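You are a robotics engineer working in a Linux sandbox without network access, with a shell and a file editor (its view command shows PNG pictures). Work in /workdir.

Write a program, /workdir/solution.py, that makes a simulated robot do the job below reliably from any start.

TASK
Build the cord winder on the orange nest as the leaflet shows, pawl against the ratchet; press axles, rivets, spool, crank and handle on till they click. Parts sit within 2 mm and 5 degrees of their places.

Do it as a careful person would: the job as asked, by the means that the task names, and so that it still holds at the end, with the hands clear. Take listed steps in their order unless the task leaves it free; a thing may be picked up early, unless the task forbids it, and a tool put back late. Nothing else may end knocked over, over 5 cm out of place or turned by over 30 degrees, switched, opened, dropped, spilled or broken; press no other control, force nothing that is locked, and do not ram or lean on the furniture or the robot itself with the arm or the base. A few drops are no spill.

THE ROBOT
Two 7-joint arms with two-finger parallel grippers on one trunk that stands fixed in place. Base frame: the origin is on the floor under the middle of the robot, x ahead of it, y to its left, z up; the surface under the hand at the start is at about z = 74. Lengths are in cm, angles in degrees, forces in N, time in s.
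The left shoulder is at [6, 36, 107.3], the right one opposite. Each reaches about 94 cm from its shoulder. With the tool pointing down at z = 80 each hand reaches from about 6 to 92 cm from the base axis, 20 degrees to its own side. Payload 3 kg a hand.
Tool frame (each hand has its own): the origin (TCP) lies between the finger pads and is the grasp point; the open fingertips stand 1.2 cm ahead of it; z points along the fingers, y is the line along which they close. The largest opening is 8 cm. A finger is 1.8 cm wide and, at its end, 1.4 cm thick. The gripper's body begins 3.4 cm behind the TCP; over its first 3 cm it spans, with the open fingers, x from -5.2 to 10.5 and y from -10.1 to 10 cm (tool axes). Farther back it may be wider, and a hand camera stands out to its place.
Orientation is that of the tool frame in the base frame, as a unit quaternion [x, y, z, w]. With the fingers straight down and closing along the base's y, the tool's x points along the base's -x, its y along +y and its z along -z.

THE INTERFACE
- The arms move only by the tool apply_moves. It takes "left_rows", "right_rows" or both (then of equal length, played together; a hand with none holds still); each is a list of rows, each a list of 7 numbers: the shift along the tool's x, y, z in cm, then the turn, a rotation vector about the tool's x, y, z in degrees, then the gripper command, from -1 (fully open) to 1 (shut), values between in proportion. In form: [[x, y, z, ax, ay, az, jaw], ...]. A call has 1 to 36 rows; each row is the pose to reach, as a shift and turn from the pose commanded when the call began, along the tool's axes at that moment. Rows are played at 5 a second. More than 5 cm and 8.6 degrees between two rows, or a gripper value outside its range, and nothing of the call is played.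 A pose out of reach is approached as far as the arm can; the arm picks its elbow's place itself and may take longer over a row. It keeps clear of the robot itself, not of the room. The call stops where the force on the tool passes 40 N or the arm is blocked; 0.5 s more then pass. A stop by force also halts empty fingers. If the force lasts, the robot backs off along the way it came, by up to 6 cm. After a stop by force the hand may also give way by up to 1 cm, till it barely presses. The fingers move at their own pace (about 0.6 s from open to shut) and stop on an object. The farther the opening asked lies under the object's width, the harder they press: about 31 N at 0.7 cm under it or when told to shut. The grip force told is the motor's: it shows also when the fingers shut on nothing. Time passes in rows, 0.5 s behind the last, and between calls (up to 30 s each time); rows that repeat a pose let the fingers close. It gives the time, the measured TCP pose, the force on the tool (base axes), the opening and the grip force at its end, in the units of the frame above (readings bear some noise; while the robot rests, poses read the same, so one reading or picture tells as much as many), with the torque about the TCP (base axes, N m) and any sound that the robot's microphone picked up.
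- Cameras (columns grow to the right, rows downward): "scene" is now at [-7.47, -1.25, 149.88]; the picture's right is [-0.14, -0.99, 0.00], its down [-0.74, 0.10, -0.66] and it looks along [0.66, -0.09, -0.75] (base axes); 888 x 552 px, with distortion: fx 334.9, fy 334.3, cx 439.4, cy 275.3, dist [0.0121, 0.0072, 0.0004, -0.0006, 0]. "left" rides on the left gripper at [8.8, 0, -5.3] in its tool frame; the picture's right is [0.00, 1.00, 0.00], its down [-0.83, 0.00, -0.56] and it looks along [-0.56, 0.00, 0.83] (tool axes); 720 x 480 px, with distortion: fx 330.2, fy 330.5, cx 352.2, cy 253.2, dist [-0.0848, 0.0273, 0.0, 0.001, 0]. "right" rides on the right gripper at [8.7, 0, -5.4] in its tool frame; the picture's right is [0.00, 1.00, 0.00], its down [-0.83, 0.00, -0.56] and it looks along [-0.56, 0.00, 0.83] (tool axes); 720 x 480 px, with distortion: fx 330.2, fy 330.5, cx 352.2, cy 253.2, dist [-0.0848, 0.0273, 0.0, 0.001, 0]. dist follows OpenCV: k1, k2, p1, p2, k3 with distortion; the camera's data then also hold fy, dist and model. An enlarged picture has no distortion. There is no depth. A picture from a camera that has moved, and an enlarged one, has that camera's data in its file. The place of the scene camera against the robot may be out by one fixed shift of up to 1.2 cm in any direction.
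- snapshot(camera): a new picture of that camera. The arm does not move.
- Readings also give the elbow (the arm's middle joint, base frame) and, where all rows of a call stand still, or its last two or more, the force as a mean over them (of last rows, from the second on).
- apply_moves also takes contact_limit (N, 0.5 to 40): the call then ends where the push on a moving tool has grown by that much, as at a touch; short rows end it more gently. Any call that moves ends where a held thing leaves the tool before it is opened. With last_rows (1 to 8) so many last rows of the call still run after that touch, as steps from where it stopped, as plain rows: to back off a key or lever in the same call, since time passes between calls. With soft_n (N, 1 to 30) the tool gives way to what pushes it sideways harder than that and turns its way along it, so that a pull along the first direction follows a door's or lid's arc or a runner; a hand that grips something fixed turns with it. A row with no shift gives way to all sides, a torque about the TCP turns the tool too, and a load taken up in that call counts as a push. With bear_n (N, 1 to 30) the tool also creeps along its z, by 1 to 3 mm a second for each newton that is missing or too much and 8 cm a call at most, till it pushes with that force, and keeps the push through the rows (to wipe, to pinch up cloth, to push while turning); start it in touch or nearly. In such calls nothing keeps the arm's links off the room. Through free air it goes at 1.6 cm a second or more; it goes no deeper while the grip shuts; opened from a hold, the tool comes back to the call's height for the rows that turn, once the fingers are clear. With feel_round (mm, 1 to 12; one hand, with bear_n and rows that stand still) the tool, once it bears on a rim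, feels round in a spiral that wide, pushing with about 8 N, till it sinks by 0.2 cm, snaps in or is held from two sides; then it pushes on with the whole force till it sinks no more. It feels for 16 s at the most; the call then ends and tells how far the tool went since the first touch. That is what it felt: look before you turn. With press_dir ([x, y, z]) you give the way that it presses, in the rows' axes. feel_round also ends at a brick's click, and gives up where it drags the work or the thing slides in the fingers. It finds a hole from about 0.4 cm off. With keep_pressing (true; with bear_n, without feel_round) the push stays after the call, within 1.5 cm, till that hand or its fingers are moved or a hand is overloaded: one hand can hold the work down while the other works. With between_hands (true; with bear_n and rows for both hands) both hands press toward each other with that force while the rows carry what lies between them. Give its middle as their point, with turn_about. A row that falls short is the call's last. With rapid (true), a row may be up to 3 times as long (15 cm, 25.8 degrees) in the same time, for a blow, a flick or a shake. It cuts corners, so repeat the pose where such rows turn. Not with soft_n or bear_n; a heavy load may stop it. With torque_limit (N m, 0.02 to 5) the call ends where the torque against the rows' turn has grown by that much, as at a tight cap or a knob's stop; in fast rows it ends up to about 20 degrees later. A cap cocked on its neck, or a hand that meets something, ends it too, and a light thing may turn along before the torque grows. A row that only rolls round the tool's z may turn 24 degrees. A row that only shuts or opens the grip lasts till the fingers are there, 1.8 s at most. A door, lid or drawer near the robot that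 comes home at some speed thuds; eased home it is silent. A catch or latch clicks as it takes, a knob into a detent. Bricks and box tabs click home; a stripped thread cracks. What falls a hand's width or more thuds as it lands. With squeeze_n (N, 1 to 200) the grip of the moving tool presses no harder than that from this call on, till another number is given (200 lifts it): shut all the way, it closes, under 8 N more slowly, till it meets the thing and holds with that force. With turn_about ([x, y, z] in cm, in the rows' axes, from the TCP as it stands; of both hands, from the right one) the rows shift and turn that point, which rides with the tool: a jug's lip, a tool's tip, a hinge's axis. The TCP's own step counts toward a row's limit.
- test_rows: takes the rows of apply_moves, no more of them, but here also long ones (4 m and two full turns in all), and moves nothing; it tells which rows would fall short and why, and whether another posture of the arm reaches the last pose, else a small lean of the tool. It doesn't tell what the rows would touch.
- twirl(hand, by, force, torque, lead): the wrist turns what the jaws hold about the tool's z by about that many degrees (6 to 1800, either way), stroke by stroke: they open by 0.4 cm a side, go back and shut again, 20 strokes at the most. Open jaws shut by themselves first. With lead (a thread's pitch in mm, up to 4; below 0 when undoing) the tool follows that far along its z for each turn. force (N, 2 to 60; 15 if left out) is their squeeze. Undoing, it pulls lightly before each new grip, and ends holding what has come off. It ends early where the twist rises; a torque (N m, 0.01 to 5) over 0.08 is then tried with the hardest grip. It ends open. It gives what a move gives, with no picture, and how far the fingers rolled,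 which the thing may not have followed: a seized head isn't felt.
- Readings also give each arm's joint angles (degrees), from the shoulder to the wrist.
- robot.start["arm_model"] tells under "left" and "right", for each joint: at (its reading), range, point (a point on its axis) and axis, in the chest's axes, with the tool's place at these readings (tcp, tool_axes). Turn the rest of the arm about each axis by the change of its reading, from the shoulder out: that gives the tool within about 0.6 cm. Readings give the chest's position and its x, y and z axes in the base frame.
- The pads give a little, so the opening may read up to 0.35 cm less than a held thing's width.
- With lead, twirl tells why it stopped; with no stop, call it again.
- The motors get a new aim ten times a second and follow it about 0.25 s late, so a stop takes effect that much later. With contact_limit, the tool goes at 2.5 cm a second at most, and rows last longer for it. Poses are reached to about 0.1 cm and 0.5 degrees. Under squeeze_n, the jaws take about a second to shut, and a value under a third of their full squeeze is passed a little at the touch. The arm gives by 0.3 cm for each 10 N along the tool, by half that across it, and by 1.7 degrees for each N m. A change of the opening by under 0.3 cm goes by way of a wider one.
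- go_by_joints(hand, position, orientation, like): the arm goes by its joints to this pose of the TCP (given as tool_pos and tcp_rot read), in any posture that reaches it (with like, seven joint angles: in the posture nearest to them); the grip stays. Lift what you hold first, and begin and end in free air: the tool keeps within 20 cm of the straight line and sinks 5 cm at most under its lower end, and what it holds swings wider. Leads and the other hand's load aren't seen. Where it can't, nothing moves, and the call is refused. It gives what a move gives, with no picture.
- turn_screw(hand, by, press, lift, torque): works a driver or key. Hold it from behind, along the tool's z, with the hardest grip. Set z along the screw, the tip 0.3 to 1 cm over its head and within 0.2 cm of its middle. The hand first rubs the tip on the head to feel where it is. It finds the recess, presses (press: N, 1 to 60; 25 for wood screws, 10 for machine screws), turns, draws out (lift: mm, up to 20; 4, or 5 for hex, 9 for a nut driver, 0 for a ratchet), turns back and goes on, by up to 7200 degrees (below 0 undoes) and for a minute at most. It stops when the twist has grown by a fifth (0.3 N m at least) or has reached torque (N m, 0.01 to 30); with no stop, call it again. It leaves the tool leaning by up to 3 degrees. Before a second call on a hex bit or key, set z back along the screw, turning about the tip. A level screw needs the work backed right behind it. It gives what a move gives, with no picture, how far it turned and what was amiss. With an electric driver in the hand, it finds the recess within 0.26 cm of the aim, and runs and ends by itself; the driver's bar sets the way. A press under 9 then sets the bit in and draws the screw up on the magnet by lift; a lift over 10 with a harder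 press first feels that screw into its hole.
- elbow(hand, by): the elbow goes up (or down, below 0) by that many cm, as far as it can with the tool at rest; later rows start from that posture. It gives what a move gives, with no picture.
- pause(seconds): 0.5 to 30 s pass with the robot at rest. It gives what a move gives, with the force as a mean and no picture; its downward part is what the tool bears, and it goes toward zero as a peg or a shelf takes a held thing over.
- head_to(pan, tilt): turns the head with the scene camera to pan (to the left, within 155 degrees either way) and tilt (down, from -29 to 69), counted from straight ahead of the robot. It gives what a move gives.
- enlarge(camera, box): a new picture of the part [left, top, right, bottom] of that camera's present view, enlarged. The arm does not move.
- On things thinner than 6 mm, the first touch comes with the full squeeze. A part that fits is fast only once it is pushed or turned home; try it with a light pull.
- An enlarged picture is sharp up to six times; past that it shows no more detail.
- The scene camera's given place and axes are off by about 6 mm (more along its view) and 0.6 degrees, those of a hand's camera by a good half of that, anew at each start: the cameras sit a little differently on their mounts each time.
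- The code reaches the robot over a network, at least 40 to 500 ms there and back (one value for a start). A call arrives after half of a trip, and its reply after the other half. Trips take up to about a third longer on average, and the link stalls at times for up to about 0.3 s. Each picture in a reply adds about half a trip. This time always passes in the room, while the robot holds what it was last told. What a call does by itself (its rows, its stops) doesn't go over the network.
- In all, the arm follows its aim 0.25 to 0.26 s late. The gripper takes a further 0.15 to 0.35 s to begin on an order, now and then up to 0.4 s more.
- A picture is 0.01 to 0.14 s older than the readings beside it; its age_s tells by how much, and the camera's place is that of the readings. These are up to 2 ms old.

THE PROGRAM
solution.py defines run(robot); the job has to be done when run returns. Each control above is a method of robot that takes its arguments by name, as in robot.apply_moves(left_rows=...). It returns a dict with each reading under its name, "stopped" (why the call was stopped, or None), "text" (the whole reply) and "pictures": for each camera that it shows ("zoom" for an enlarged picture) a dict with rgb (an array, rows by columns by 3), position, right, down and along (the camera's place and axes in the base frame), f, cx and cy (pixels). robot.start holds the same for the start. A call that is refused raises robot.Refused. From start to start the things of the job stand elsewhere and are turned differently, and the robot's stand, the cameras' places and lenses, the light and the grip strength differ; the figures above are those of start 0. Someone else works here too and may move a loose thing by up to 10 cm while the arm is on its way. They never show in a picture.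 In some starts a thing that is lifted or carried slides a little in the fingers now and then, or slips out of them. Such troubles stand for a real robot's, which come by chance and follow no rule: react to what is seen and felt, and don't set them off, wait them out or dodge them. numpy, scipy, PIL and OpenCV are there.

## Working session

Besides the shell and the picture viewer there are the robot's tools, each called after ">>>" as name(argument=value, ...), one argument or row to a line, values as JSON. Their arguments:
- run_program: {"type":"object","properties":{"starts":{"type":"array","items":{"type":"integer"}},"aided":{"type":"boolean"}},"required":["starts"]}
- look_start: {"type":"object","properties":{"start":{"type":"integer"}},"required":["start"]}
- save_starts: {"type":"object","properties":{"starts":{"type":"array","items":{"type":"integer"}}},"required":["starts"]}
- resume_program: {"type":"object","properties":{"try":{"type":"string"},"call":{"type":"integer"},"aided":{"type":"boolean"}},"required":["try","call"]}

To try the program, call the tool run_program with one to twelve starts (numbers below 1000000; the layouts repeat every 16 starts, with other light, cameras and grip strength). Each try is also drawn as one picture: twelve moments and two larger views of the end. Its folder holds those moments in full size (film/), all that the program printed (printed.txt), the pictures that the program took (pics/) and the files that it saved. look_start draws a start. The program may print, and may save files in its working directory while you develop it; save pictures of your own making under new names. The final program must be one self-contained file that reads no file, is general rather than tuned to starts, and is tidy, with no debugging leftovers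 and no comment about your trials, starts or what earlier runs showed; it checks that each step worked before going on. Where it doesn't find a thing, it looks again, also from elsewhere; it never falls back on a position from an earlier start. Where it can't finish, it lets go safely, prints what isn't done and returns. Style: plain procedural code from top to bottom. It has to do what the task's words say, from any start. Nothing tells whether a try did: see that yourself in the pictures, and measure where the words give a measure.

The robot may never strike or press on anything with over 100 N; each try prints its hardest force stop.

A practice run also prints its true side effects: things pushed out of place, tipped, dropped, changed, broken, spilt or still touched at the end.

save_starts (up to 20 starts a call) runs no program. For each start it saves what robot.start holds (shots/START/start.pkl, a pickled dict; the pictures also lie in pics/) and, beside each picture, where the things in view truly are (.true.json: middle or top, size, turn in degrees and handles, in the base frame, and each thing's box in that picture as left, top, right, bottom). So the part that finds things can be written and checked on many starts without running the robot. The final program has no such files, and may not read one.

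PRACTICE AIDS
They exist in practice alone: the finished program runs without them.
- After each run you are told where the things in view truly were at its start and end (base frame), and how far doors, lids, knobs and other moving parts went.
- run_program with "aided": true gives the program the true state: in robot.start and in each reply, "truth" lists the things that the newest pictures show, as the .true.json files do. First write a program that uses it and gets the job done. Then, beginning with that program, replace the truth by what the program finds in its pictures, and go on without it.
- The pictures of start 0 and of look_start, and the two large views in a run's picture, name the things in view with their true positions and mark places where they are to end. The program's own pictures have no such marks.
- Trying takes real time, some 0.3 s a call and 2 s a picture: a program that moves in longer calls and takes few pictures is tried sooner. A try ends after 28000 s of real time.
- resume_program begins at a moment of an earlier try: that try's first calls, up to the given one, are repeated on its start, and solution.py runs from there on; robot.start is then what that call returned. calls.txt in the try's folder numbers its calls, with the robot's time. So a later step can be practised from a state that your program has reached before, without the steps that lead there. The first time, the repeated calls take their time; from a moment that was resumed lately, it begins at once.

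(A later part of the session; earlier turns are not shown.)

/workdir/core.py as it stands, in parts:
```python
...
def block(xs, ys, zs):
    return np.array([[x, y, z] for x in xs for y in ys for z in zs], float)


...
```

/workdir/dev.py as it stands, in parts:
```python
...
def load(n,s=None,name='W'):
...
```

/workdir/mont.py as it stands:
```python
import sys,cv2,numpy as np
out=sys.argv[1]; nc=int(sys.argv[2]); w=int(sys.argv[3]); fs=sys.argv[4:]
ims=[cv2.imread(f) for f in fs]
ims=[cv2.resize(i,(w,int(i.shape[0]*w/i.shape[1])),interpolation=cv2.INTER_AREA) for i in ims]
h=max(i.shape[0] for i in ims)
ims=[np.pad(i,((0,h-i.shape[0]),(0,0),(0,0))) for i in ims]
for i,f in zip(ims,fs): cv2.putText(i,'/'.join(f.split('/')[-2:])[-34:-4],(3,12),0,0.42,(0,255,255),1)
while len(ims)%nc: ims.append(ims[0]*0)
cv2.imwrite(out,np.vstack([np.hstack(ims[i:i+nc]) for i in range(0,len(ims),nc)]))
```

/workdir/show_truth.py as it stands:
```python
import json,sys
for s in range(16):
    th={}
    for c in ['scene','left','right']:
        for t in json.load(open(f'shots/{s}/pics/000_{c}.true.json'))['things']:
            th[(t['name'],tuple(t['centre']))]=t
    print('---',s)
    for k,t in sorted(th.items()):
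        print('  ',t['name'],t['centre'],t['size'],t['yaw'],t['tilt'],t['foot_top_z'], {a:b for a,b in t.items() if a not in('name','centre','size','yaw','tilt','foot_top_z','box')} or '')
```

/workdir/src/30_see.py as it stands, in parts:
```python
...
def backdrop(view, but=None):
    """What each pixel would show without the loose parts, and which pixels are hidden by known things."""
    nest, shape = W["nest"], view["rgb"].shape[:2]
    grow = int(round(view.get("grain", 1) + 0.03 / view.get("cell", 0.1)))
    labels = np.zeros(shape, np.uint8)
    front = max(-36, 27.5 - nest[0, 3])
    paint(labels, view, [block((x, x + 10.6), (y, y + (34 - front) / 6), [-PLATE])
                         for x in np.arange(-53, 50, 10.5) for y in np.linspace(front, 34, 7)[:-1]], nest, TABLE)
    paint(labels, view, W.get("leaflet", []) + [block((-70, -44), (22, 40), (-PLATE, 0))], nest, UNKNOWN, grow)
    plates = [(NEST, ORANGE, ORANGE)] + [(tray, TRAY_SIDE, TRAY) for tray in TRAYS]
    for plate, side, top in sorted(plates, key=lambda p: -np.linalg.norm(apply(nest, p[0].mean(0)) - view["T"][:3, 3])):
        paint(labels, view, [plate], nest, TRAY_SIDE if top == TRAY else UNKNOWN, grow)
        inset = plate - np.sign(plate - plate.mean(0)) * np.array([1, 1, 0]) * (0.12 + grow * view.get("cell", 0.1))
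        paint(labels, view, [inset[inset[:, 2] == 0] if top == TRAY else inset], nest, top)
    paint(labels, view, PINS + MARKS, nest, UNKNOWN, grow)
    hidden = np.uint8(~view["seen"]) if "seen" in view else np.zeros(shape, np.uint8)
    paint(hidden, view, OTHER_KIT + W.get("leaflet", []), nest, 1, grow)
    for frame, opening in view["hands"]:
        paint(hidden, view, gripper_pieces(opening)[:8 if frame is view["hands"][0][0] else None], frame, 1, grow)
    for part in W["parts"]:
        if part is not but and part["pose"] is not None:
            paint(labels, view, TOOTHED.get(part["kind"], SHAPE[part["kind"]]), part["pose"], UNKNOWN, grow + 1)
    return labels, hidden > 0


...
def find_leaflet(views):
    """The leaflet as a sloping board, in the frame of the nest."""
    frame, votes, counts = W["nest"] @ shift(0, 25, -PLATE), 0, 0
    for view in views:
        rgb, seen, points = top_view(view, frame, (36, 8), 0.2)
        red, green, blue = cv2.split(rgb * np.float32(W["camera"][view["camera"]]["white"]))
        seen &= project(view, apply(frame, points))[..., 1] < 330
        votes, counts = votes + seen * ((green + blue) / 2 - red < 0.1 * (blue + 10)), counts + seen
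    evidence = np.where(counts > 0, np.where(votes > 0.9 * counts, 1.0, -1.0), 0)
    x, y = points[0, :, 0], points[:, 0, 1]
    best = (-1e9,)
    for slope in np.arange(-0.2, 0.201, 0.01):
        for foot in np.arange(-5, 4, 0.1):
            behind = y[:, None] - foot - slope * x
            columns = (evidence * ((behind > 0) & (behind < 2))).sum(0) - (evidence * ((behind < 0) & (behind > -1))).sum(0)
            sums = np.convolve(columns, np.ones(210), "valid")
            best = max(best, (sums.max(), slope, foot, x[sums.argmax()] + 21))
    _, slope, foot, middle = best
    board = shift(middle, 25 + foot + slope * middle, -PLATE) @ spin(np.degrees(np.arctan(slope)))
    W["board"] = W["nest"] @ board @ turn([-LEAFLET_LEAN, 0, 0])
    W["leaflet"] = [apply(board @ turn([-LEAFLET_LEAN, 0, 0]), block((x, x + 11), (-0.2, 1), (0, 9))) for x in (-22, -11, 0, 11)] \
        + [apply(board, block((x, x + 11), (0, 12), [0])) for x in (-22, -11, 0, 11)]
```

```bash
cd /workdir && cat src/35_fit.py src/40_survey.py ev_survey.py dev.py dbg.py build.py m_survey.py
```

```text
# ---------------------------------------------------------------- fitting shapes to pictures

def behind_plates(view, points):
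    """Which points a plate hides from a camera."""
    into_nest = inverse(W["nest"])
    points, eye = apply(into_nest, points), apply(into_nest, view["T"][:3, 3])
    crossing = (points + (eye - points) * points[:, 2:] / (points[:, 2:] - eye[2]))[:, :2]
    over = [((crossing > plate[0, :2] - 0.1) & (crossing < plate[-1, :2] + 0.1)).all(1)
            for plate in (NEST, *TRAYS, OTHER_KIT[0])]
    return (points[:, 2] < -0.15) & np.any(over, 0)


def outline(view, pieces, pose, count):
    """Points on the visible outline of a shape, with their pixels and outward normals, and the shape's mask."""
    into_camera = inverse(view["T"]) @ pose
    mask, starts, ends = np.zeros(view["rgb"].shape[:2], np.uint8), [], []
    for piece in pieces:
        local = apply(into_camera, piece)
        pixels = local[:, :2] / local[:, 2:] * view["f"] + view["centre"]
        order = cv2.convexHull(np.float32(pixels), returnPoints=False)[:, 0]
        cv2.fillConvexPoly(mask, np.int32(np.round(pixels[order] * 16)), 1, shift=4)
        starts.append(local[order])
        ends.append(local[np.r_[order[1:], order[0]]])
    starts, ends = np.vstack(starts), np.vstack(ends)
    runs = ends[:, :2] / ends[:, 2:] - starts[:, :2] / starts[:, 2:]
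    lengths = np.linalg.norm(runs, axis=1) + 1e-12
    along = np.interp((np.arange(count) + 0.5) / count * lengths.sum(), np.r_[0, np.cumsum(lengths)], np.arange(len(runs) + 1))
    edge = along.astype(int)
    local = starts[edge] + (ends - starts)[edge] * (along - edge)[:, None]
    normals = runs[edge, ::-1] * [1, -1] / lengths[edge, None]
    pixels = local[:, :2] / local[:, 2:] * view["f"] + view["centre"]
    points = apply(view["T"], local)
    keep_these = (sample(mask, pixels + 2 * normals) == 0) & in_picture(view, pixels, 2) & ~behind_plates(view, points)
    return points[keep_these], pixels[keep_these], normals[keep_these], mask


def edge_offsets(view, pixels, normals, reach, sharp):
    """How far out from each outline point the picture shows the part's edge, in pixels, and how clearly."""
    span, width = int(np.ceil(reach / view["cell"])), max(2, int(round(min(reach, 0.22) / view["cell"])))
    lines = pixels[:, None] + normals[:, None] * (np.arange(-span - width, span + width) + 0.5)[:, None]
    sums = np.pad(np.cumsum(sample(view["like"], lines, cv2.BORDER_CONSTANT), 1), ((0, 0), (1, 0))) / width
    inner, outer = sums[:, width:-width] - sums[:, :-2 * width], sums[:, 2 * width:] - sums[:, width:-width]
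    response = np.sqrt(np.clip(inner + 0.05, 0, 1) * np.clip(0.05 - outer, 0, 1)) - 0.05
    if sharp:
        colours = sample(view["smooth"], lines)
        steps = np.linalg.norm(np.diff(colours, axis=1), axis=2)[:, width - 1:2 * span + width] * view["grain"]
        free = sample(view["free"], lines[:, width - 1:2 * span + width], cv2.BORDER_CONSTANT) > 0.99
        response = (np.maximum(response, 0) + 0.4 * (inner > -0.5) * (outer < 0.5)) * steps / (steps + 0.4) * free
    offsets = np.arange(-span, span + 1)
    response = np.maximum(response, 0) * np.exp(-0.5 * (offsets / span) ** 2)
    best = np.clip(response.argmax(1), 1, 2 * span - 1)
    before, peak, after = (response[np.arange(len(best)), best + k] for k in (-1, 0, 1))
    return offsets[best] + np.clip((before - after) / (2 * (before - 2 * peak + after) - 1e-9), -1, 1), peak


def fit(kind, pose, views, reaches, freedom=np.eye(6), pieces=None, sharp=False):
    """Moves a pose till the shape's outline lies on the part's edges; freedom spans the shifts and turns allowed."""
    pieces = pieces or SHAPE[kind]
    for reach in reaches:
        pivot, slopes, gaps, weights = apply(pose, MIDDLE[kind]), [], [], []
        for view in views:
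            points, pixels, normals, _ = outline(view, pieces, pose, 100 + 25 * int(SIZE[kind]) + 12 * len(pieces))
            if len(points):
                offsets, clear = edge_offsets(view, pixels, normals, reach, sharp)
                depth = (points - view["T"][:3, 3]) @ view["T"][:3, 2]
                outward = np.c_[normals, -(normals * (pixels - view["centre"])).sum(1) / view["f"]] @ view["T"][:3, :3].T
                slopes.append(np.c_[outward, np.cross(points - pivot, outward) / SIZE[kind]] @ freedom.T)
                gaps.append(offsets * depth / view["f"])
                weights.append(clear)
        if not slopes:
            break
        slopes, gaps, weights = np.vstack(slopes), np.concatenate(gaps), np.concatenate(weights)
        step = np.zeros(len(freedom))
        for _ in range(3):
            trust = weights / (1 + ((gaps - slopes @ step) / (0.3 * reach)) ** 2)
            step = np.linalg.solve((slopes.T * trust) @ slopes + 0.3 * np.eye(len(step)), (slopes.T * trust) @ gaps)
        step = step @ freedom
        pose = shift(pivot + step[:3]) @ turn(np.degrees(step[3:] / SIZE[kind])) @ shift(-pivot) @ pose
    return pose


def agreement(kind, pose, views, pieces=None):
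    """How well a shape at a pose covers what looks like the part, and nothing else (0 to 1)."""
    body = apply(pose, SKIN[kind][::1 + len(SKIN[kind]) // 300])
    hits = misses = 1e-9
    for view in views:
        mask = paint(np.zeros(view["like"].shape, np.uint8), view, pieces or SHAPE[kind], pose, 1)
        near = cv2.dilate(mask, np.ones((2 * int(0.7 / view["cell"]) + 1,) * 2, np.uint8)) > mask
        inside = view["like"][mask > 0]
        against = np.maximum(-inside, 0).sum() - len(inside) * behind_plates(view, body).mean()
        hits += np.maximum(inside, 0).sum() * view["cell"] ** 2
        misses += (max(against, 0) + np.maximum(view["like"][near], 0).sum() + 0.05 * len(inside)) * view["cell"] ** 2
    return hits / (hits + misses)


def patches(kind, point, views, cell, slack=1.2, but=None):
    """The surroundings of a point in some pictures, prepared for the fit of a part."""
    radius = SIZE[kind] + slack + 0.6
    out = [patch(view, point, radius, int(2 * radius / cell)) for view in views]
    for view in out:
        maps = likeness(view, but)
        view["like"], view["free"] = maps[COLOUR[kind]], maps["free"]
        view["smooth"] = cv2.GaussianBlur(np.sqrt(np.float32(view["rgb"])), (0, 0), 0.8 * view["grain"])
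    return out


def attitudes(kind):
    """The ways in which a part may lie, as turns."""
    spins = [0] if kind in ROUND else range(0, 360, 30)
    out = [spin(angle) for angle in spins]
    if kind in ("case", "cover"):
        return [spin(angle) for angle in range(0, 360, 10)]
    if kind != "spacer":
        out += [spin(angle) @ turn([180, 0, 0]) for angle in spins]
    if kind in ROUND:
        tilts = {"axle": (65, 95), "blue": (30, 65, 120), "yellow": (30, 70, 110), "green": (30, 65)}.get(kind, (35, 90))
        return out + [spin(angle) @ turn([tilt, 0, 0]) for tilt in tilts for angle in range(0, 360, 30 if tilt > 40 else 60)]
    arm = spin(-24 if kind == "pawl" else 180)
    return out + [spin(angle) @ turn(tip) @ arm for tip in ([0, 90, 0], [0, -90, 0], [-24, 0, 0]) for angle in spins]


def level_under(point):
    """The height of the table or the plate under a point."""
    x, y, _ = apply(inverse(W["nest"]), point)
    on_plate = any(p[0, 0] < x < p[-1, 0] and p[0, 1] < y < p[-1, 1] for p in (NEST, *TRAYS, OTHER_KIT[0]))
    return W["table"] + PLATE * on_plate


def implausibility(kind, pose):
    """How far a pose sinks into the bench or floats over it, in cm."""
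    points = apply(inverse(W["nest"]) @ pose, SKIN[kind])
    gaps = points[:, 2] + PLATE
    for plate in (NEST, *TRAYS):
        outside = np.maximum(plate[0] - points, points - plate[-1])
        gaps = np.minimum(gaps, outside.max(1))
    return max(-gaps.min(), min(gaps.min(), 0.5))


def search(kind, point, views, tries=4):
    """The best pose of a part whose middle is near a point, and its agreement."""
    rough = []
    for attitude in attitudes(kind):
        pose = shift(point) @ attitude @ shift(-MIDDLE[kind])
        rough.append((agreement(kind, pose, views), pose))
    rough.sort(key=lambda entry: -entry[0])
    poses = [attitudes(kind)[0]] * (kind in ROUND)
    poses = [shift(point) @ pose @ shift(-MIDDLE[kind]) for pose in poses] + [pose for _, pose in rough[:3 * tries]]
    poses = [fit(kind, pose, views, (0.7, 0.4), np.eye(6)[[0, 1, 2, 5]]) for pose in poses]
    poses.sort(key=lambda pose: -agreement(kind, pose, views))
    freedom = np.eye(6)[[0, 1, 2, 5]] if kind in ("case", "cover") else np.eye(6)
    poses = [fit(kind, pose, views, (0.5, 0.3, 0.3, 0.2, 0.15), freedom) for pose in poses[:tries]]
    return max(((agreement(kind, pose, views) - 0.3 * max(implausibility(kind, pose) - 0.1, 0), pose) for pose in poses),
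               key=lambda entry: entry[0])


# ---------------------------------------------------------------- finding the parts

def lumps(views, colour):
    """The middles and volumes of what all pictures agree to have a colour, largest first."""
    cell, heights = 0.2, np.arange(0.25, 4.3, 0.4)
    pros, cons = np.zeros((2, len(heights), 331, 501), np.float32)
    for view in views:
        if view["maps"][colour].max() > 0:
            for layer, height in enumerate(heights):
                frame = W["nest"] @ shift(0, -3, height - PLATE)
                corners = np.float32([[0, 0], [500, 0], [0, 330], [500, 330]])
                toward = apply(inverse(view["T"]) @ frame, np.c_[corners[:3] * cell - [50, 33], np.zeros(3)])
                camera = np.array([[view["f"], 0, view["centre"][0]], [0, view["f"], view["centre"][1]], [0, 0, 1]])
                warp = camera @ np.c_[(toward[1] - toward[0]) / 500, (toward[2] - toward[0]) / 330, toward[0]]
                like = view["maps"][colour] * (1 if height > PLATE else view["maps"]["open"])
                seen = cv2.warpPerspective(like, warp, (501, 331), flags=cv2.INTER_LINEAR | cv2.WARP_INVERSE_MAP)
                pros[layer] += np.maximum(seen, 0)
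                cons[layer] += np.maximum(-seen, 0)
    labels, count = ndimage.label((pros > 1.5) & (pros > 4 * cons), np.ones((3, 3, 3)))
    found = []
    for index, box in enumerate(ndimage.find_objects(labels)):
        layers, rows, columns = (np.argwhere(labels[box] == index + 1) + [axis.start for axis in box]).T
        points = apply(W["nest"], np.c_[columns * cell - 50, rows * cell - 36, heights[layers] - PLATE])
        if len(points) >= 6:
            found.append(points)
    return sorted(found, key=len, reverse=True)


def best_views(views, point, count=4):
    """The pictures that show a point best, from different sides."""
    chosen = []
    usable = [view for view in views if in_picture(view, project(view, point), 8)
              and sample(view["maps"]["free"], project(view, point[None]))[0] > 0.5]

    def worth(view):
        ray = point - view["T"][:3, 3]
        apart = min([angle_between(ray, point - other["T"][:3, 3]) for other in chosen] + [45])
        return apart / 45 - np.linalg.norm(ray) / 40 - 0.5 * (angle_between(ray, -UP) < 15)

    while usable and len(chosen) < count:
        chosen.append(usable.pop(int(np.argmax([worth(view) for view in usable]))))
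    return chosen


def lacking(kind):
    return [part for part in W["parts"] if part["kind"] == kind and part["pose"] is None]


def identify(views, kinds, colour):
    """Gives the lumps of one colour to those parts of some kinds that have no known place."""
    kinds = [kind for kind in kinds if lacking(kind)]
    if not kinds:
        return
    for view in views:
        view["maps"] = likeness(view)
    offers = []
    for index, points in enumerate(lumps(views, colour)[:sum(COUNT[kind] for kind in kinds) + 4]):
        point, volume = points.mean(0), len(points) * 0.016
        own = best_views(views, point)
        for kind in kinds:
            least, most = VOLUME[kind]
            if least < volume < most and len(own) > 1:
                point[2] = level_under(point) + MIDDLE[kind][2] if kind in ("case", "cover") else points[:, 2].mean()
                score, pose = search(kind, point, patches(kind, point, own, 0.05 + 0.005 * SIZE[kind]), 3)
                log("offer", kind, np.round(point, 1), round(volume, 1), round(score, 2), round(tilt_of(pose)))  #DBG
                offers.append((score, index, kind, pose))
    taken = set()
    for score, index, kind, pose in sorted(offers, key=lambda offer: -offer[0]):
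        if score > 0.4 and index not in taken and lacking(kind):
            lacking(kind)[0].update(pose=pose, score=score)
            taken.add(index)


def find_parts(views):
    for kinds, colour in ((["blue"], "blue"), (["green"], "green"), (["yellow", "spacer"], "yellow"),
                          (["spool", "handle"], "red"), (["case"], "plain"), (["cover"], "clear"),
                          (["crank", "pawl", "rivet", "axle"], "plain")):
        identify(views, kinds, colour)


VOLUME = {"case": (30, 400), "cover": (60, 900), "blue": (5, 80), "green": (4, 60), "yellow": (5, 60), "spacer": (0.09, 5),
          "spool": (0.3, 90), "handle": (1, 20), "crank": (1.5, 40), "pawl": (0.2, 9), "rivet": (0.09, 6), "axle": (0.09, 6)}
from dev import *
import sys
NAME={'white gear case':'case','clear gear cover':'cover','blue drive gear':'blue','green idler gear':'green','yellow ratchet gear':'yellow','long black pawl':'pawl','brass spacer':'spacer','steel axle':'axle','black push rivet':'rivet'}
quiet=len(sys.argv)>2
if quiet: core.log=lambda *a:None
for s in map(int,sys.argv[1:]):
    V=survey_data(s); t=time.time(); W['table']=W['nest'][2,3]-PLATE
    W['parts']=[{'kind':k,'pose':None} for k in COUNT for _ in range(COUNT[k])]
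    set_white(V); find_leaflet(V); find_parts(V)
    out=[]
    for th in truth(s):
        k=NAME.get(th['name'])
        if not k: continue
        def c(p):
            P=np.vstack(SHAPE[k]); return apply(p['pose'],(P.min(0)+P.max(0))/2)
        ps=[p for p in W['parts'] if p['kind']==k and p['pose'] is not None]
        if not ps: out.append(f'{k} MISSING'); continue
        p=min(ps,key=lambda p:np.linalg.norm(c(p)-th['centre'])); e=np.linalg.norm(c(p)-th['centre'])
        dt=tilt_of(p['pose'])-th['tilt']
        if k=='spacer': dt=min(tilt_of(p['pose']),180-tilt_of(p['pose']))-min(th['tilt'],180-th['tilt'])
        dy=0 if k in ROUND else wrap(heading(p['pose'])-th['yaw'])
        if e>0.3 or abs(dt)>12 or abs(dy)>8 or p['score']<0.6: out.append(f"{k}@{th['centre'][:2]} e{e:.1f} tilt{th['tilt']}{dt:+.0f} yaw{dy:+.0f} s{p['score']:.2f}")
    for p in W['parts']:
        if p['kind'] in('crank','spool','handle'): out.append(p['kind'][:2]+(' MISSING' if p['pose'] is None else f" {tilt_of(p['pose']):.0f} {p['score']:.2f}"))
    print(s,f'{time.time()-t:.0f}s','; '.join(out),flush=True)
    pickle.dump({k:v for k,v in W.items() if k!='robot'},open(f'pics/W{s}.pkl','wb'))
import pickle,glob,os,json,time
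import core
from core import *
np.set_printoptions(suppress=True,linewidth=170,precision=3)
def rundir(n,s=None):
    return sorted(glob.glob(f'/workdir/runs/{int(n):03d}_start'+('*' if s is None else str(s))))[0]
def load(n,s=None,name='W'):
    d=rundir(n,s)
    V,cam=pickle.load(open(d+'/views.pkl','rb'))
    W.clear()
    if os.path.exists(f'{d}/{name}.pkl'): W.update(pickle.load(open(f'{d}/{name}.pkl','rb')))
    W['camera']=cam
    fs=sorted(glob.glob(d+'/pics/*zoom.png'),key=lambda f:int(os.path.basename(f).split('_')[0]))[-len(V):]
    for v,f in zip(V,fs):
        v['file']=f; correct(v)
        if 'hands' not in v and 'opening' in v: v['hands']=[(v['tool'],v['opening'])]
    for c in cam.values(): c.setdefault('white',np.ones(3))
    W.setdefault('parts',[])
    return Lazy(V)
class Lazy(list):
    def __getitem__(s,i):
        r=list.__getitem__(s,i)
        for v in (r if isinstance(r,list) else [r]):
            if 'rgb' not in v: v['rgb']=cv2.imread(v['file'])[...,::-1].copy()
        return r
def truth(s):
    th={}
    for c in ['scene','left','right']:
        for t in json.load(open(f'/workdir/shots/{s%16}/pics/000_{c}.true.json'))['things']: th[(t['name'],tuple(t['centre']))]=t
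    return list(th.values())
def show(ims,nc=3,w=480,name='a'):
    ims=[cv2.resize(np.ascontiguousarray(i),(w,int(i.shape[0]*w/i.shape[1])),interpolation=cv2.INTER_AREA if i.shape[1]>w else cv2.INTER_CUBIC) for i in ims]
    ims=[np.dstack([i]*3) if i.ndim==2 else i for i in ims]
    h=max(i.shape[0] for i in ims); ims=[np.pad(i,((0,h-i.shape[0]),(0,0),(0,0))) for i in ims]
    while len(ims)%nc: ims.append(ims[0]*0)
    cv2.imwrite(f'/workdir/pics/{name}.png',np.vstack([np.hstack(ims[i:i+nc]) for i in range(0,len(ims),nc)])[...,::-1])
def survey_data(s):
    s%=16
    V=load(11 if s in (0,1,2,3,5,6,7) else 12,s)
    return V[W['n0']:]
def gridview(v,fr,half,cell=0.008,gain=1.0,gamma=0.7,step=0.5):
    rgb,seen,pts=top_view(v,fr,half,cell)
    im=(255*np.clip(rgb/255.*gain,0,1)**gamma).astype(np.uint8)[::-1].copy()
    H,Wd=im.shape[:2]; ov=im.copy()
    for x in np.arange(-20,20,step):
        c=int(round((x+half[0])/cell)); r=H-1-int(round((x+half[1])/cell))
        cv2.line(ov,(c,0),(c,H),(0,255,255),1); cv2.line(ov,(0,r),(Wd,r),(0,255,255),1)
    im=cv2.addWeighted(im,0.65,ov,0.35,0)
    for x in np.arange(-20,20,step):
        c=int(round((x+half[0])/cell)); r=H-1-int(round((x+half[1])/cell))
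        if abs(x/step/2-round(x/step/2))<0.01:
            cv2.putText(im,'%g'%x,(c+2,H-5),0,0.5,(255,255,0),1); cv2.putText(im,'%g'%x,(2,r-2),0,0.5,(255,255,0),1)
    return im
def facing(v,p):
    d=unit(np.r_[(p-v['T'][:3,3])[:2],0]); fr=shift(p); fr[:3,:3]=np.c_[np.cross(d,UP),UP,-d]; return fr


# ---------------------------------------------------------------- debug (dev build only)
import pickle as _pickle, time as _time, os as _os
_T0 = _time.time()
_KEPT = []
_LOG = []


def log(*a):
    if not _LOG:
        _LOG.append(open("log.txt", "w") if W.get("robot") is not None else __import__("sys").stdout)
    with np.printoptions(suppress=True, linewidth=250):
        print("[%4.0f %5.0f v%d]" % (_time.time() - _T0, W.get("reply", {}).get("clock", 0), len(_KEPT)), *a, file=_LOG[0], flush=True)


def extra(reply):
    known = ("left", "right", "chest", "head", "clock", "stopped", "text", "truth", "pictures")
    return {k: v for k, v in reply.items() if not k.startswith(known)} or ""


def keep(view):
    _KEPT.append({k: v for k, v in view.items() if k != "rgb"})
    _pickle.dump((_KEPT, W["camera"]), open("views.pkl", "wb"))


class Counted:
    def __init__(s, robot, n=0):
        s.robot, s.n, s.start, s.Refused, s.truth = robot, n, robot.start, robot.Refused, robot.start.get("truth")

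    def __getattr__(s, k):
        def call(**kw):
            r = getattr(s.robot, k)(**kw)
            s.n += 1
            s.truth = r.get("truth") or s.truth
            return r
        return call


def dump(name):
    log("CHECKPOINT", name, "call", W["robot"].n)
    _pickle.dump({**{k: v for k, v in W.items() if k not in ("robot", "views")}, "calls": W["robot"].n}, open(name + ".pkl", "wb"))


def restore(robot, path):
    W.clear()
    W.update(_pickle.load(open(path, "rb")))
    W["robot"] = Counted(robot, W["calls"])
import sys,glob,re
# build.py [main.py] -> dev solution.py + core.py ; build.py final -> clean solution.py
src=''.join(open(f).read() for f in sorted(glob.glob('/workdir/src/*.py')))
open('/workdir/core.py','w').write(src+open('/workdir/dbg.py').read())
if len(sys.argv)>1 and sys.argv[1]=='final':
    open('/workdir/solution.py','w').write(''.join(l for l in src.splitlines(True) if '#DBG' not in l))
elif len(sys.argv)>1 and sys.argv[1]=='core':
    pass
else:
    open('/workdir/solution.py','w').write(src+open('/workdir/dbg.py').read()+('\n\n'+open(sys.argv[1]).read() if len(sys.argv)>1 else ''))
def run(robot):
    begin(robot)
    nest = find_nest()
    nest = W["nest"] = calibrate(nest)
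    log("nest", nest[:3,3], heading(nest))
    W["n0"] = len(_KEPT)
    for hand in SIDE:
        s = SIDE[hand]
        for dx, dy, yaw, pitch in ((-20, 32, 0, 0), (-20, 10, 0, 0), (0, 10, 0, 0), (0, 32, 0, 0), (12, 32, 180, -12), (12, 10, 180, -12), (-6, 10, 180, -12), (-6, 32, 180, -12)):
            p = nest[:3, 3] + [dx, dy * s, 22]
            T = tool_frame(p, -yaw * s, pitch)
            while not reachable(hand, T, 2) and T[0, 3] > 40:
                T[0, 3] -= 1
            look(hand, T)
        park(hand)
    dump("W")
```

View /workdir/start0/pics/000_scene.png

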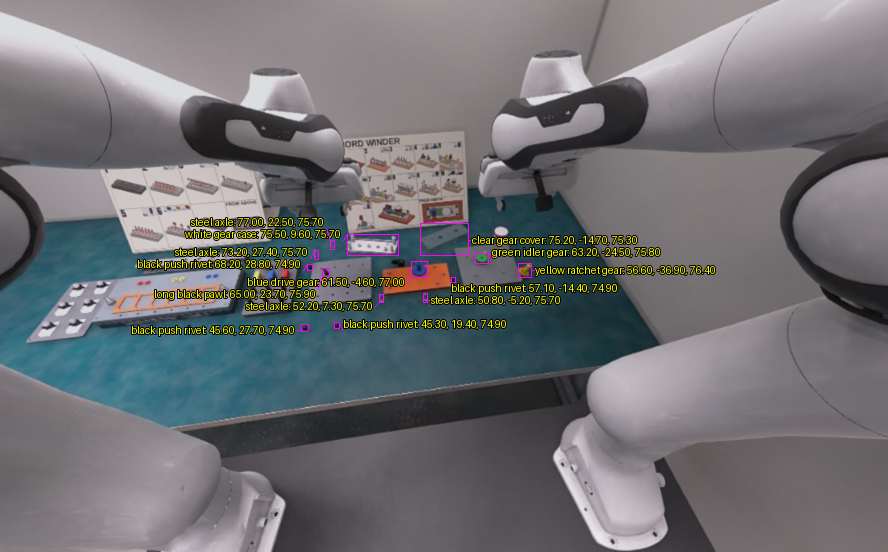

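```bash
cd /workdir && ls runs runs/004_start14 | head -80; python3 show_truth.py | head -60
```

```text
runs:
002_start14
003_start14
004_start14
005_start11
006_start11
007_start11
008_start14
009_start14
010_start14
011_start0
011_start1
011_start2
011_start3
011_start4
011_start5
011_start6
011_start7
012_start10
012_start11
012_start12
012_start13
012_start14
012_start15
012_start4
012_start8
012_start9
013_start9
014_start9
015_start9

runs/004_start14:
axle.png
blue.png
calls.txt
case.png
cover.png
crank.png
film
film.png
fin.png
green.png
nest.png
p10.png
p11.png
p2.png
p3.png
p4.png
p5.png
p6.png
p7.png
p8.png
p9.png
pawl.png
pics
printed.txt
solution.py
spool.png
top.png
yellow.png
--- 0
   black push rivet [45.3, 19.4, 74.9] [1.3, 1.3, 1.9] -146.0 0 [74.0, 75.9] 
   black push rivet [45.6, 27.7, 74.9] [1.3, 1.3, 1.9] 61.0 0 [74.0, 75.9] 
   black push rivet [57.1, -14.4, 74.9] [1.3, 1.3, 1.9] 73.0 180 [74.0, 75.9] 
   black push rivet [68.2, 28.8, 74.9] [1.3, 1.3, 1.9] 39.0 0 [74.0, 75.9] 
   blue drive gear [61.5, -4.6, 77.0] [4.8, 4.8, 3.7] -58.0 0 [75.2, 78.9] 
   brass spacer [49.9, 11.7, 74.4] [1.2, 1.2, 0.8] -148.0 0 [74.0, 74.8] 
   brass spacer [57.9, 4.8, 75.6] [1.2, 1.2, 0.8] -85.0 0 [75.2, 76.0] 
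   clear gear cover [75.2, -14.7, 75.3] [16.0, 5.8, 2.7] 114.0 0 [74.0, 76.7] 
   green idler gear [63.2, -24.5, 75.8] [4.2, 4.2, 1.3] 115.0 0 [75.2, 76.5] 
   long black pawl [65.0, 23.7, 75.9] [2.1, 3.0, 1.3] -92.0 0 [75.2, 76.5] 
   steel axle [50.8, -5.2, 75.7] [1.1, 1.1, 3.4] -164.0 0 [74.0, 77.4] 
   steel axle [52.2, 7.3, 75.7] [1.1, 1.1, 3.4] -171.0 0 [74.0, 77.4] 
   steel axle [73.2, 27.4, 75.7] [1.1, 1.1, 3.4] -6.0 0 [74.0, 77.4] 
   steel axle [77.0, 22.5, 75.7] [1.1, 1.1, 3.4] 107.0 0 [74.0, 77.4] 
   white gear case [75.5, 9.6, 75.7] [16.0, 5.8, 3.4] -104.0 0 [74.0, 77.4] 
   yellow ratchet gear [56.6, -36.9, 76.4] [3.6, 3.6, 3.7] -129.0 22 [73.7, 79.1] 
--- 1
   black push rivet [45.4, 14.2, 74.9] [1.3, 1.3, 1.9] -169.0 0 [74.0, 75.9] 
   black push rivet [62.4, -9.6, 74.9] [1.3, 1.3, 1.9] 75.0 0 [74.0, 75.9] 
   black push rivet [66.7, 7.1, 74.9] [1.3, 1.3, 1.9] 74.0 180 [74.0, 75.9] 
   black push rivet [79.4, 30.3, 74.9] [1.3, 1.3, 1.9] -12.0 0 [74.0, 75.9] 
   blue drive gear [47.7, 5.0, 75.8] [4.8, 4.8, 3.7] -37.0 0 [74.0, 77.7] 
   brass spacer [57.0, 5.0, 75.6] [1.2, 1.2, 0.8] 134.0 0 [75.2, 76.0] 
   brass spacer [67.4, 18.6, 75.6] [1.2, 1.2, 0.8] -145.0 0 [75.2, 76.0] 
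   clear gear cover [77.7, -8.2, 75.3] [16.0, 5.8, 2.7] 90.0 0 [74.0, 76.7] 
   green idler gear [60.8, -2.0, 75.8] [4.2, 4.2, 1.3] 148.0 0 [75.2, 76.5] 
   long black pawl [61.0, 23.9, 75.9] [2.1, 3.0, 1.3] -151.0 0 [75.2, 76.5] 
   steel axle [66.4, -10.2, 75.7] [1.1, 1.1, 3.4] -86.0 0 [74.0, 77.4] 
   steel axle [67.3, 10.5, 75.7] [1.1, 1.1, 3.4] 162.0 0 [74.0, 77.4] 
   steel axle [71.2, 36.6, 75.7] [1.1, 1.1, 3.4] 49.0 0 [74.0, 77.4] 
   steel axle [77.5, 24.8, 75.7] [1.1, 1.1, 3.4] 161.0 0 [74.0, 77.4] 
   white gear case [75.0, 9.9, 75.7] [16.0, 5.8, 3.4] -86.0 0 [74.0, 77.4] 
   yellow ratchet gear [63.7, -20.6, 77.0] [3.6, 3.6, 3.7] -158.0 0 [75.2, 78.9] 
--- 2
   black push rivet [46.4, 3.6, 74.9] [1.3, 1.3, 1.9] 83.0 0 [74.0, 75.9] 
   black push rivet [56.4, 4.7, 74.9] [1.3, 1.3, 1.9] 4.0 0 [74.0, 75.9] 
   black push rivet [60.4, -10.7, 74.9] [1.3, 1.3, 1.9] 154.0 0 [74.0, 75.9] 
   black push rivet [87.4, 32.8, 74.9] [1.3, 1.3, 1.9] -176.0 0 [74.0, 75.9] 
   blue drive gear [77.5, -28.4, 75.8] [4.8, 4.8, 3.7] 3.0 0 [74.0, 77.7] 
   brass spacer [49.6, 5.2, 74.4] [1.2, 1.2, 0.8] 135.0 0 [74.0, 74.8] 
   brass spacer [52.9, -7.6, 74.4] [1.2, 1.2, 0.8] 3.0 0 [74.0, 74.8] 
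   clear gear cover [82.8, -11.1, 75.3] [16.0, 5.8, 2.7] -91.0 0 [74.0, 76.7] 
   green idler gear [47.6, -1.5, 74.6] [4.2, 4.2, 1.3] 2.0 0 [74.0, 75.3] 
   long black pawl [69.9, 26.7, 75.9] [2.1, 3.0, 1.3] 27.0 0 [75.2, 76.5] 
   steel axle [50.0, 26.2, 75.7] [1.1, 1.1, 3.4] 10.0 0 [74.0, 77.4] 
   steel axle [56.1, 10.5, 75.7] [1.1, 1.1, 3.4] 115.0 0 [74.0, 77.4] 
   steel axle [57.4, 1.4, 75.7] [1.1, 1.1, 3.4] -7.0 0 [74.0, 77.4] 
   steel axle [79.9, 25.8, 75.7] [1.1, 1.1, 3.4] -81.0 0 [74.0, 77.4] 
   white gear case [81.6, 10.4, 75.7] [16.0, 5.8, 3.4] -80.0 0 [74.0, 77.4] 
   yellow ratchet gear [69.7, -24.9, 77.0] [3.6, 3.6, 3.7] -119.0 0 [75.2, 78.9] 
--- 3
   black push rivet [49.9, 13.2, 74.9] [1.3, 1.3, 1.9] 115.0 0 [74.0, 75.9] 
   black push rivet [68.5, -2.2, 74.9] [1.3, 1.3, 1.9] -80.0 0 [74.0, 75.9] 
   black push rivet [71.7, 22.5, 74.9] [1.3, 1.3, 1.9] -136.0 0 [74.0, 75.9] 
   black push rivet [77.7, 30.8, 74.9] [1.3, 1.3, 1.9] 31.0 0 [74.0, 75.9] 
   blue drive gear [49.2, -2.8, 75.8] [4.8, 4.8, 3.7] -63.0 0 [74.0, 77.7] 
   brass spacer [47.0, -17.0, 74.4] [1.2, 1.2, 0.8] -168.0 0 [74.0, 74.8] 
   brass spacer [57.0, -8.6, 75.6] [1.2, 1.2, 0.8] -15.0 0 [75.2, 76.0] 
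   clear gear cover [73.1, -17.8, 75.3] [16.0, 5.8, 2.7] -81.0 0 [74.0, 76.7] Traceback (most recent call last):
  File "/workdir/show_truth.py", line 9, in <module>
    print('  ',t['name'],t['centre'],t['size'],t['yaw'],t['tilt'],t['foot_top_z'], {a:b for a,b in t.items() if a not in('name','centre','size','yaw','tilt','foot_top_z','box')} or '')
    ~~~~~^^^^^^^^^^^^^^^^^^^^^^^^^^^^^^^^^^^^^^^^^^^^^^^^^^^^^^^^^^^^^^^^^^^^^^^^^^^^^^^^^^^^^^^^^^^^^^^^^^^^^^^^^^^^^^^^^^^^^^^^^^^^^^^^^^^^^^^^^^^^^^^^^^^^^^^^^^^^^^^^^^^^^^^^^^^^^^^
BrokenPipeError: [Errno 32] Broken pipe
```

```bash
cd /workdir && python3 mont.py pics/a.png 2 700 runs/004_start14/top.png runs/004_start14/fin.png runs/004_start14/p5.png runs/004_start14/p10.png && python3 - <<'E'
import json,glob
# list only the non-standard poses of each layout
for s in range(16):
    th={}
    for c in ['scene','left','right']:
        for t in json.load(open(f'/workdir/shots/{s}/pics/000_{c}.true.json'))['things']: th[(t['name'],tuple(t['centre']))]=t
    out=[]
    for t in th.values():
        n=t['name'].split()
        if t['tilt']>1 or n[-1] in('case','cover'): out.append(f"{n[-1] if n[-1]!='gear' else n[0]}({t['centre'][0]:.0f},{t['centre'][1]:.0f}) "+(f"t{t['tilt']}" if t['tilt']>1 else f"y{t['yaw']:.0f}"))
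    print(s,'; '.join(sorted(out)))
E
```

```text
0 case(76,10) y-104; cover(75,-15) y114; rivet(57,-14) t180; yellow(57,-37) t22
1 case(75,10) y-86; cover(78,-8) y90; rivet(67,7) t180
2 case(82,10) y-80; cover(83,-11) y-91
3 case(75,7) y-91; cover(73,-18) y-81; yellow(58,-16) t30
4 axle(67,25) t96; blue(60,-36) t15; case(87,6) y78; cover(86,-18) y-88; rivet(83,22) t180; yellow(63,-18) t32
5 axle(71,0) t96; case(81,22) y-87; cover(79,-26) y87; rivet(64,36) t180
6 axle(60,-20) t67; case(72,-8) y91; cover(81,-20) y-82
7 axle(72,11) t70; case(76,9) y-87; cover(74,-22) y-99
8 axle(64,-15) t74; case(81,6) y-90; cover(81,-13) y-97
9 axle(67,3) t96; case(81,2) y-90; cover(80,-16) y-88; rivet(61,2) t180
10 case(81,12) y-90; cover(80,-12) y81; green(70,8) t41; rivet(56,-3) t180; rivet(76,18) t90
11 axle(62,-1) t96; axle(76,-5) t96; case(86,-0) y-75; cover(85,-19) y-101
12 case(76,14) y-83; cover(76,-6) y-73; spacer(54,14) t180; yellow(51,-14) t25
13 case(85,16) y78; cover(88,-14) y-86; spacer(73,28) t90
14 axle(72,22) t96; case(77,11) y-90; cover(76,-13) y-100
15 case(74,16) y87; cover(76,-8) y-90; spacer(54,10) t90
```

View /workdir/pics/a.png

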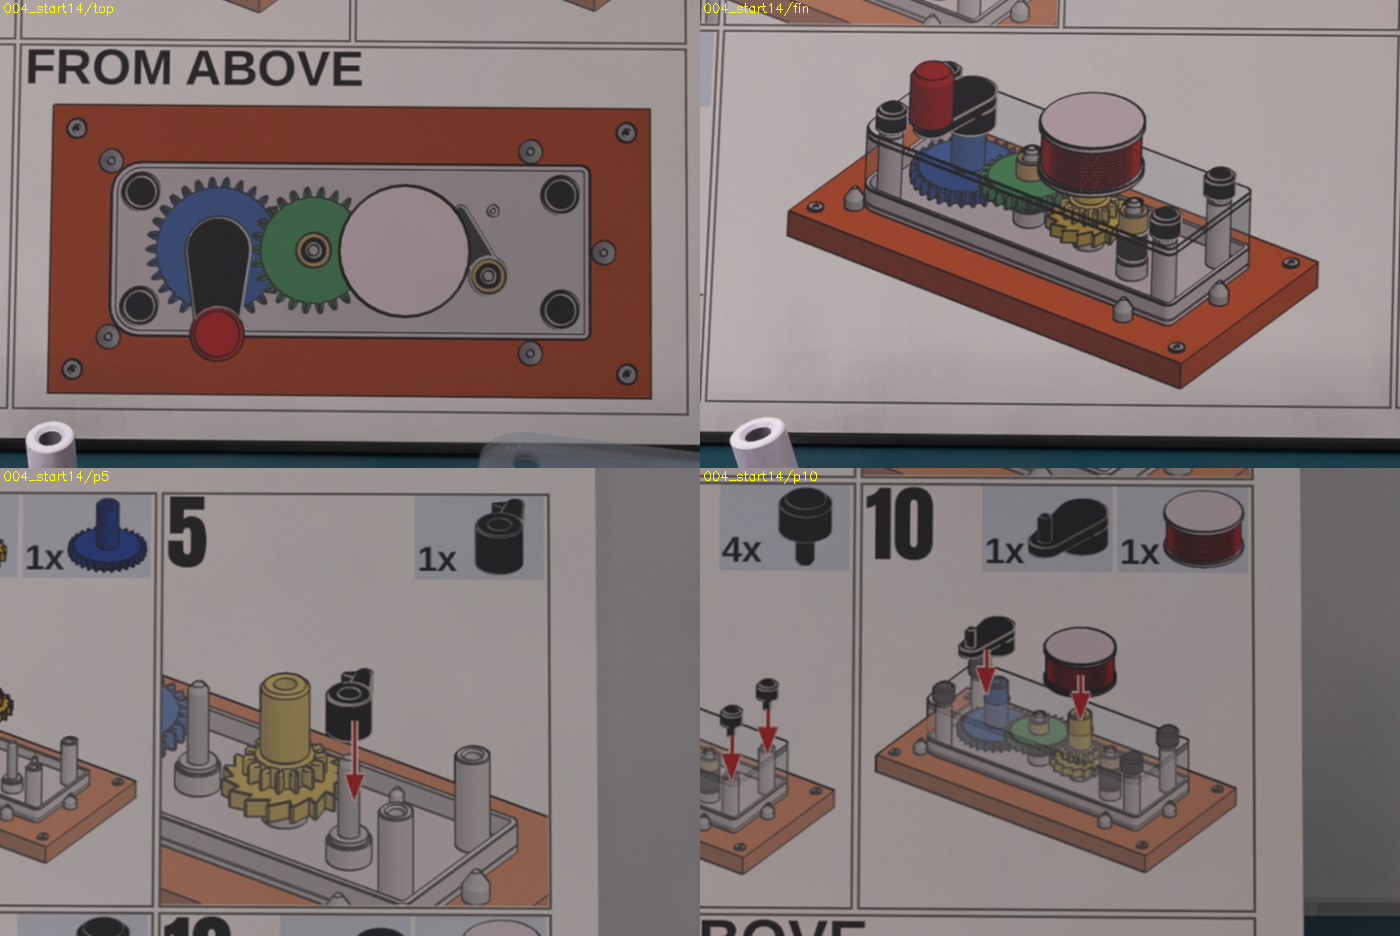

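```bash
cd /workdir && python3 - <<'E'
import re
p='src/30_see.py'; s=open(p).read()
s=s.replace("front = max(-36, 27.5 - nest[0, 3])","front = -27")
s=s.replace("block((x, x + 11), (0, 12), [0])","block((x, x + 11), (-0.6, 12), [0])")
open(p,'w').write(s)
p='src/40_survey.py'; s=open(p).read()
s=s.replace("+ 4]):","+ 7]):")
s=s.replace('''(["spool", "handle"], "red"), (["case"], "plain"), (["cover"], "clear"),''','''(["handle"], "red"), (["case"], "plain"), (["spool"], "spool"), (["cover"], "clear"),''')
s=s.replace('"spool": (0.3, 90)','"spool": (10, 120)')
open(p,'w').write(s)
E
python3 build.py core; (python3 ev_survey.py 0 1 2 3 4 5 6 7 > pics/e1.txt 2>&1 &  python3 ev_survey.py 8 9 10 11 12 13 14 15 > pics/e2.txt 2>&1; wait); cat pics/e1.txt pics/e2.txt
```

```text
0 39s spacer@[49.9, 11.7] e0.2 tilt0+83 yaw+0 s0.80; spacer@[57.9, 4.8] e0.3 tilt0+84 yaw+0 s0.70; rivet@[68.2, 28.8] e0.5 tilt0+35 yaw+0 s0.81; rivet@[45.3, 19.4] e0.3 tilt0+30 yaw+0 s0.59; rivet@[45.6, 27.7] e0.3 tilt0+26 yaw+0 s0.59; sp 174 0.87; ha 1 0.91; cr 89 0.85
1 28s spacer@[67.4, 18.6] e0.1 tilt0+86 yaw+0 s0.79; spacer@[57.0, 5.0] e0.1 tilt0+83 yaw+0 s0.51; rivet@[79.4, 30.3] e0.5 tilt0+42 yaw+0 s0.57; rivet@[62.4, -9.6] e0.3 tilt0+32 yaw+0 s0.79; rivet@[45.4, 14.2] e0.3 tilt0+31 yaw+0 s0.59; sp 176 0.91; ha 1 0.88; cr 96 0.83
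2 29s spacer@[49.6, 5.2] e0.2 tilt0+33 yaw+0 s0.86; spacer@[52.9, -7.6] e0.2 tilt0+24 yaw+0 s0.86; rivet@[87.4, 32.8] e0.4 tilt0+35 yaw+0 s0.57; rivet@[46.4, 3.6] e0.3 tilt0+27 yaw+0 s0.65; sp 177 0.85; ha 2 0.81; cr 4 0.86
3 29s spacer@[57.0, -8.6] e0.2 tilt0+85 yaw+0 s0.59; spacer@[47.0, -17.0] e0.2 tilt0+35 yaw+0 s0.86; axle@[48.6, 32.9] e17.7 tilt0+1 yaw+0 s0.71; rivet@[77.7, 30.8] e0.3 tilt0+29 yaw+0 s0.70; rivet@[49.9, 13.2] e0.2 tilt0+15 yaw+0 s0.64; sp 22 0.75; ha 1 0.85; cr 1 0.86
4 29s spacer@[69.9, 14.5] e0.1 tilt0+87 yaw+0 s0.82; spacer@[74.0, 14.8] e0.1 tilt0+86 yaw+0 s0.84; rivet@[82.9, 22.1] e0.7 tilt180-132 yaw+0 s0.56; rivet@[58.9, 9.7] e0.1 tilt0+6 yaw+0 s0.57; rivet@[50.3, 8.6] e0.3 tilt0+17 yaw+0 s0.59; rivet@[51.0, -10.2] e0.3 tilt0+20 yaw+0 s0.58; sp 169 0.81; ha 171 0.77; cr 165 0.83
5 28s pawl@[51.6, 31.0] e0.2 tilt0+21 yaw-2 s0.73; spacer@[55.0, 13.2] e0.2 tilt0+35 yaw+0 s0.80; spacer@[64.3, 2.0] e0.1 tilt0+81 yaw+0 s0.62; rivet@[42.9, 16.1] e0.1 tilt0+19 yaw+0 s0.63; rivet@[64.0, 35.9] e0.4 tilt180-17 yaw+0 s0.73; sp 30 0.74; ha 2 0.90; cr 13 0.74
6 30s pawl@[51.2, 24.5] e0.3 tilt0+23 yaw-0 s0.69; spacer@[62.6, 26.2] e0.3 tilt0+42 yaw+0 s0.83; spacer@[72.0, 15.7] e0.1 tilt0+89 yaw+0 s0.83; rivet@[82.5, -3.2] e0.3 tilt0+33 yaw+0 s0.69; rivet@[56.8, 10.0] e0.4 tilt0+23 yaw+0 s0.74; rivet@[80.7, 12.0] e0.2 tilt0+17 yaw+0 s0.57; rivet@[72.7, 24.2] e0.1 tilt0+14 yaw+0 s0.78; sp 175 0.87; ha 5 0.81; cr 1 0.51
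7 30s case@[76.5, 8.7] e0.2 tilt0+0 yaw+180 s0.89; pawl@[61.2, 25.8] e0.2 tilt0+18 yaw+5 s0.79; spacer@[44.5, 21.4] e0.2 tilt0+36 yaw+0 s0.83; spacer@[57.3, 13.4] e0.1 tilt0+82 yaw+0 s0.74; rivet@[63.2, 4.2] e0.4 tilt0+31 yaw+0 s0.79; rivet@[48.7, -13.9] e0.3 tilt0+17 yaw+0 s0.63; rivet@[65.3, -5.2] e0.1 tilt0+13 yaw+0 s0.80; sp 23 0.73; ha 1 0.87; cr 2 0.85
8 38s spacer@[82.1, 26.7] e0.3 tilt0+34 yaw+0 s0.76; rivet@[76.3, 23.7] e0.2 tilt0+16 yaw+0 s0.74; rivet@[50.2, 1.7] e0.1 tilt0+16 yaw+0 s0.67; rivet@[60.0, 29.5] e0.4 tilt0+41 yaw+0 s0.56; sp 4 0.87; ha 0 0.86; cr 97 0.40
9 29s spacer@[69.9, -10.2] e0.2 tilt0+13 yaw+0 s0.79; rivet@[55.6, 27.4] e0.3 tilt0+36 yaw+0 s0.55; rivet@[52.1, 12.4] e0.4 tilt0+35 yaw+0 s0.56; rivet@[79.8, 18.1] e0.4 tilt0+41 yaw+0 s0.59; sp 22 0.74; ha 1 0.86; cr 168 0.81
10 28s pawl@[49.0, 15.9] e41.6 tilt0+24 yaw+74 s0.42; spacer@[63.1, 4.1] e0.1 tilt0+88 yaw+0 s0.48; spacer@[74.2, 7.7] e0.2 tilt0+25 yaw+0 s0.86; axle@[63.0, 14.1] e10.4 tilt0+0 yaw+0 s0.74; rivet@[55.6, 18.7] e8.7 tilt0+170 yaw+0 s0.63; rivet@[56.2, -2.6] e0.3 tilt180-13 yaw+0 s0.76; rivet@[76.4, 28.3] e0.2 tilt0+17 yaw+0 s0.70; sp 33 0.76; ha 1 0.87; cr 2 0.80
11 30s pawl@[84.1, 25.3] e0.1 tilt0+16 yaw+2 s0.70; spacer@[88.4, 15.3] e0.2 tilt0+32 yaw+0 s0.84; spacer@[56.4, 18.2] e0.2 tilt0+37 yaw+0 s0.85; axle@[53.9, 22.2] e23.9 tilt0+1 yaw+0 s0.74; sp 176 0.90; ha 0 0.89; cr 8 0.84
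12 28s spacer@[41.3, 30.9] e0.1 tilt0+87 yaw+0 s0.80; spacer@[54.1, 13.6] e0.2 tilt180+29 yaw+0 s0.81; rivet@[85.5, 26.2] e0.3 tilt0+27 yaw+0 s0.72; rivet@[39.7, 23.6] e0.3 tilt0+23 yaw+0 s0.63; sp 17 0.86; ha 0 0.85; cr 7 0.55
13 29s case@[84.9, 15.7] e0.3 tilt0+0 yaw+0 s0.87; spacer@[74.3, 23.6] e0.1 tilt0+85 yaw+0 s0.86; rivet@[55.5, 32.5] e0.3 tilt0+31 yaw+0 s0.58; sp 2 0.90; ha 1 0.89; cr 3 0.86
14 31s pawl@[56.6, 24.4] e16.5 tilt0+36 yaw+137 s0.82; spacer@[59.8, 28.7] e0.1 tilt0+89 yaw+0 s0.85; spacer@[51.3, 11.9] e0.2 tilt0+33 yaw+0 s0.84; rivet@[66.7, 36.4] e15.7 tilt0+177 yaw+0 s0.63; sp 178 0.90; ha 174 0.71; cr 30 0.86
15 28s pawl@[62.7, 22.6] e0.5 tilt0+4 yaw+7 s0.74; spacer@[53.6, 10.4] e0.1 tilt90-61 yaw+0 s0.82; spacer@[74.7, 34.2] e0.2 tilt0+89 yaw+0 s0.77; rivet@[44.0, 34.9] e0.3 tilt0+29 yaw+0 s0.59; rivet@[45.7, 8.9] e0.1 tilt0+13 yaw+0 s0.70; rivet@[41.9, 13.4] e0.2 tilt0+23 yaw+0 s0.66; sp 176 0.85; ha 2 0.85; cr 2 0.69
```

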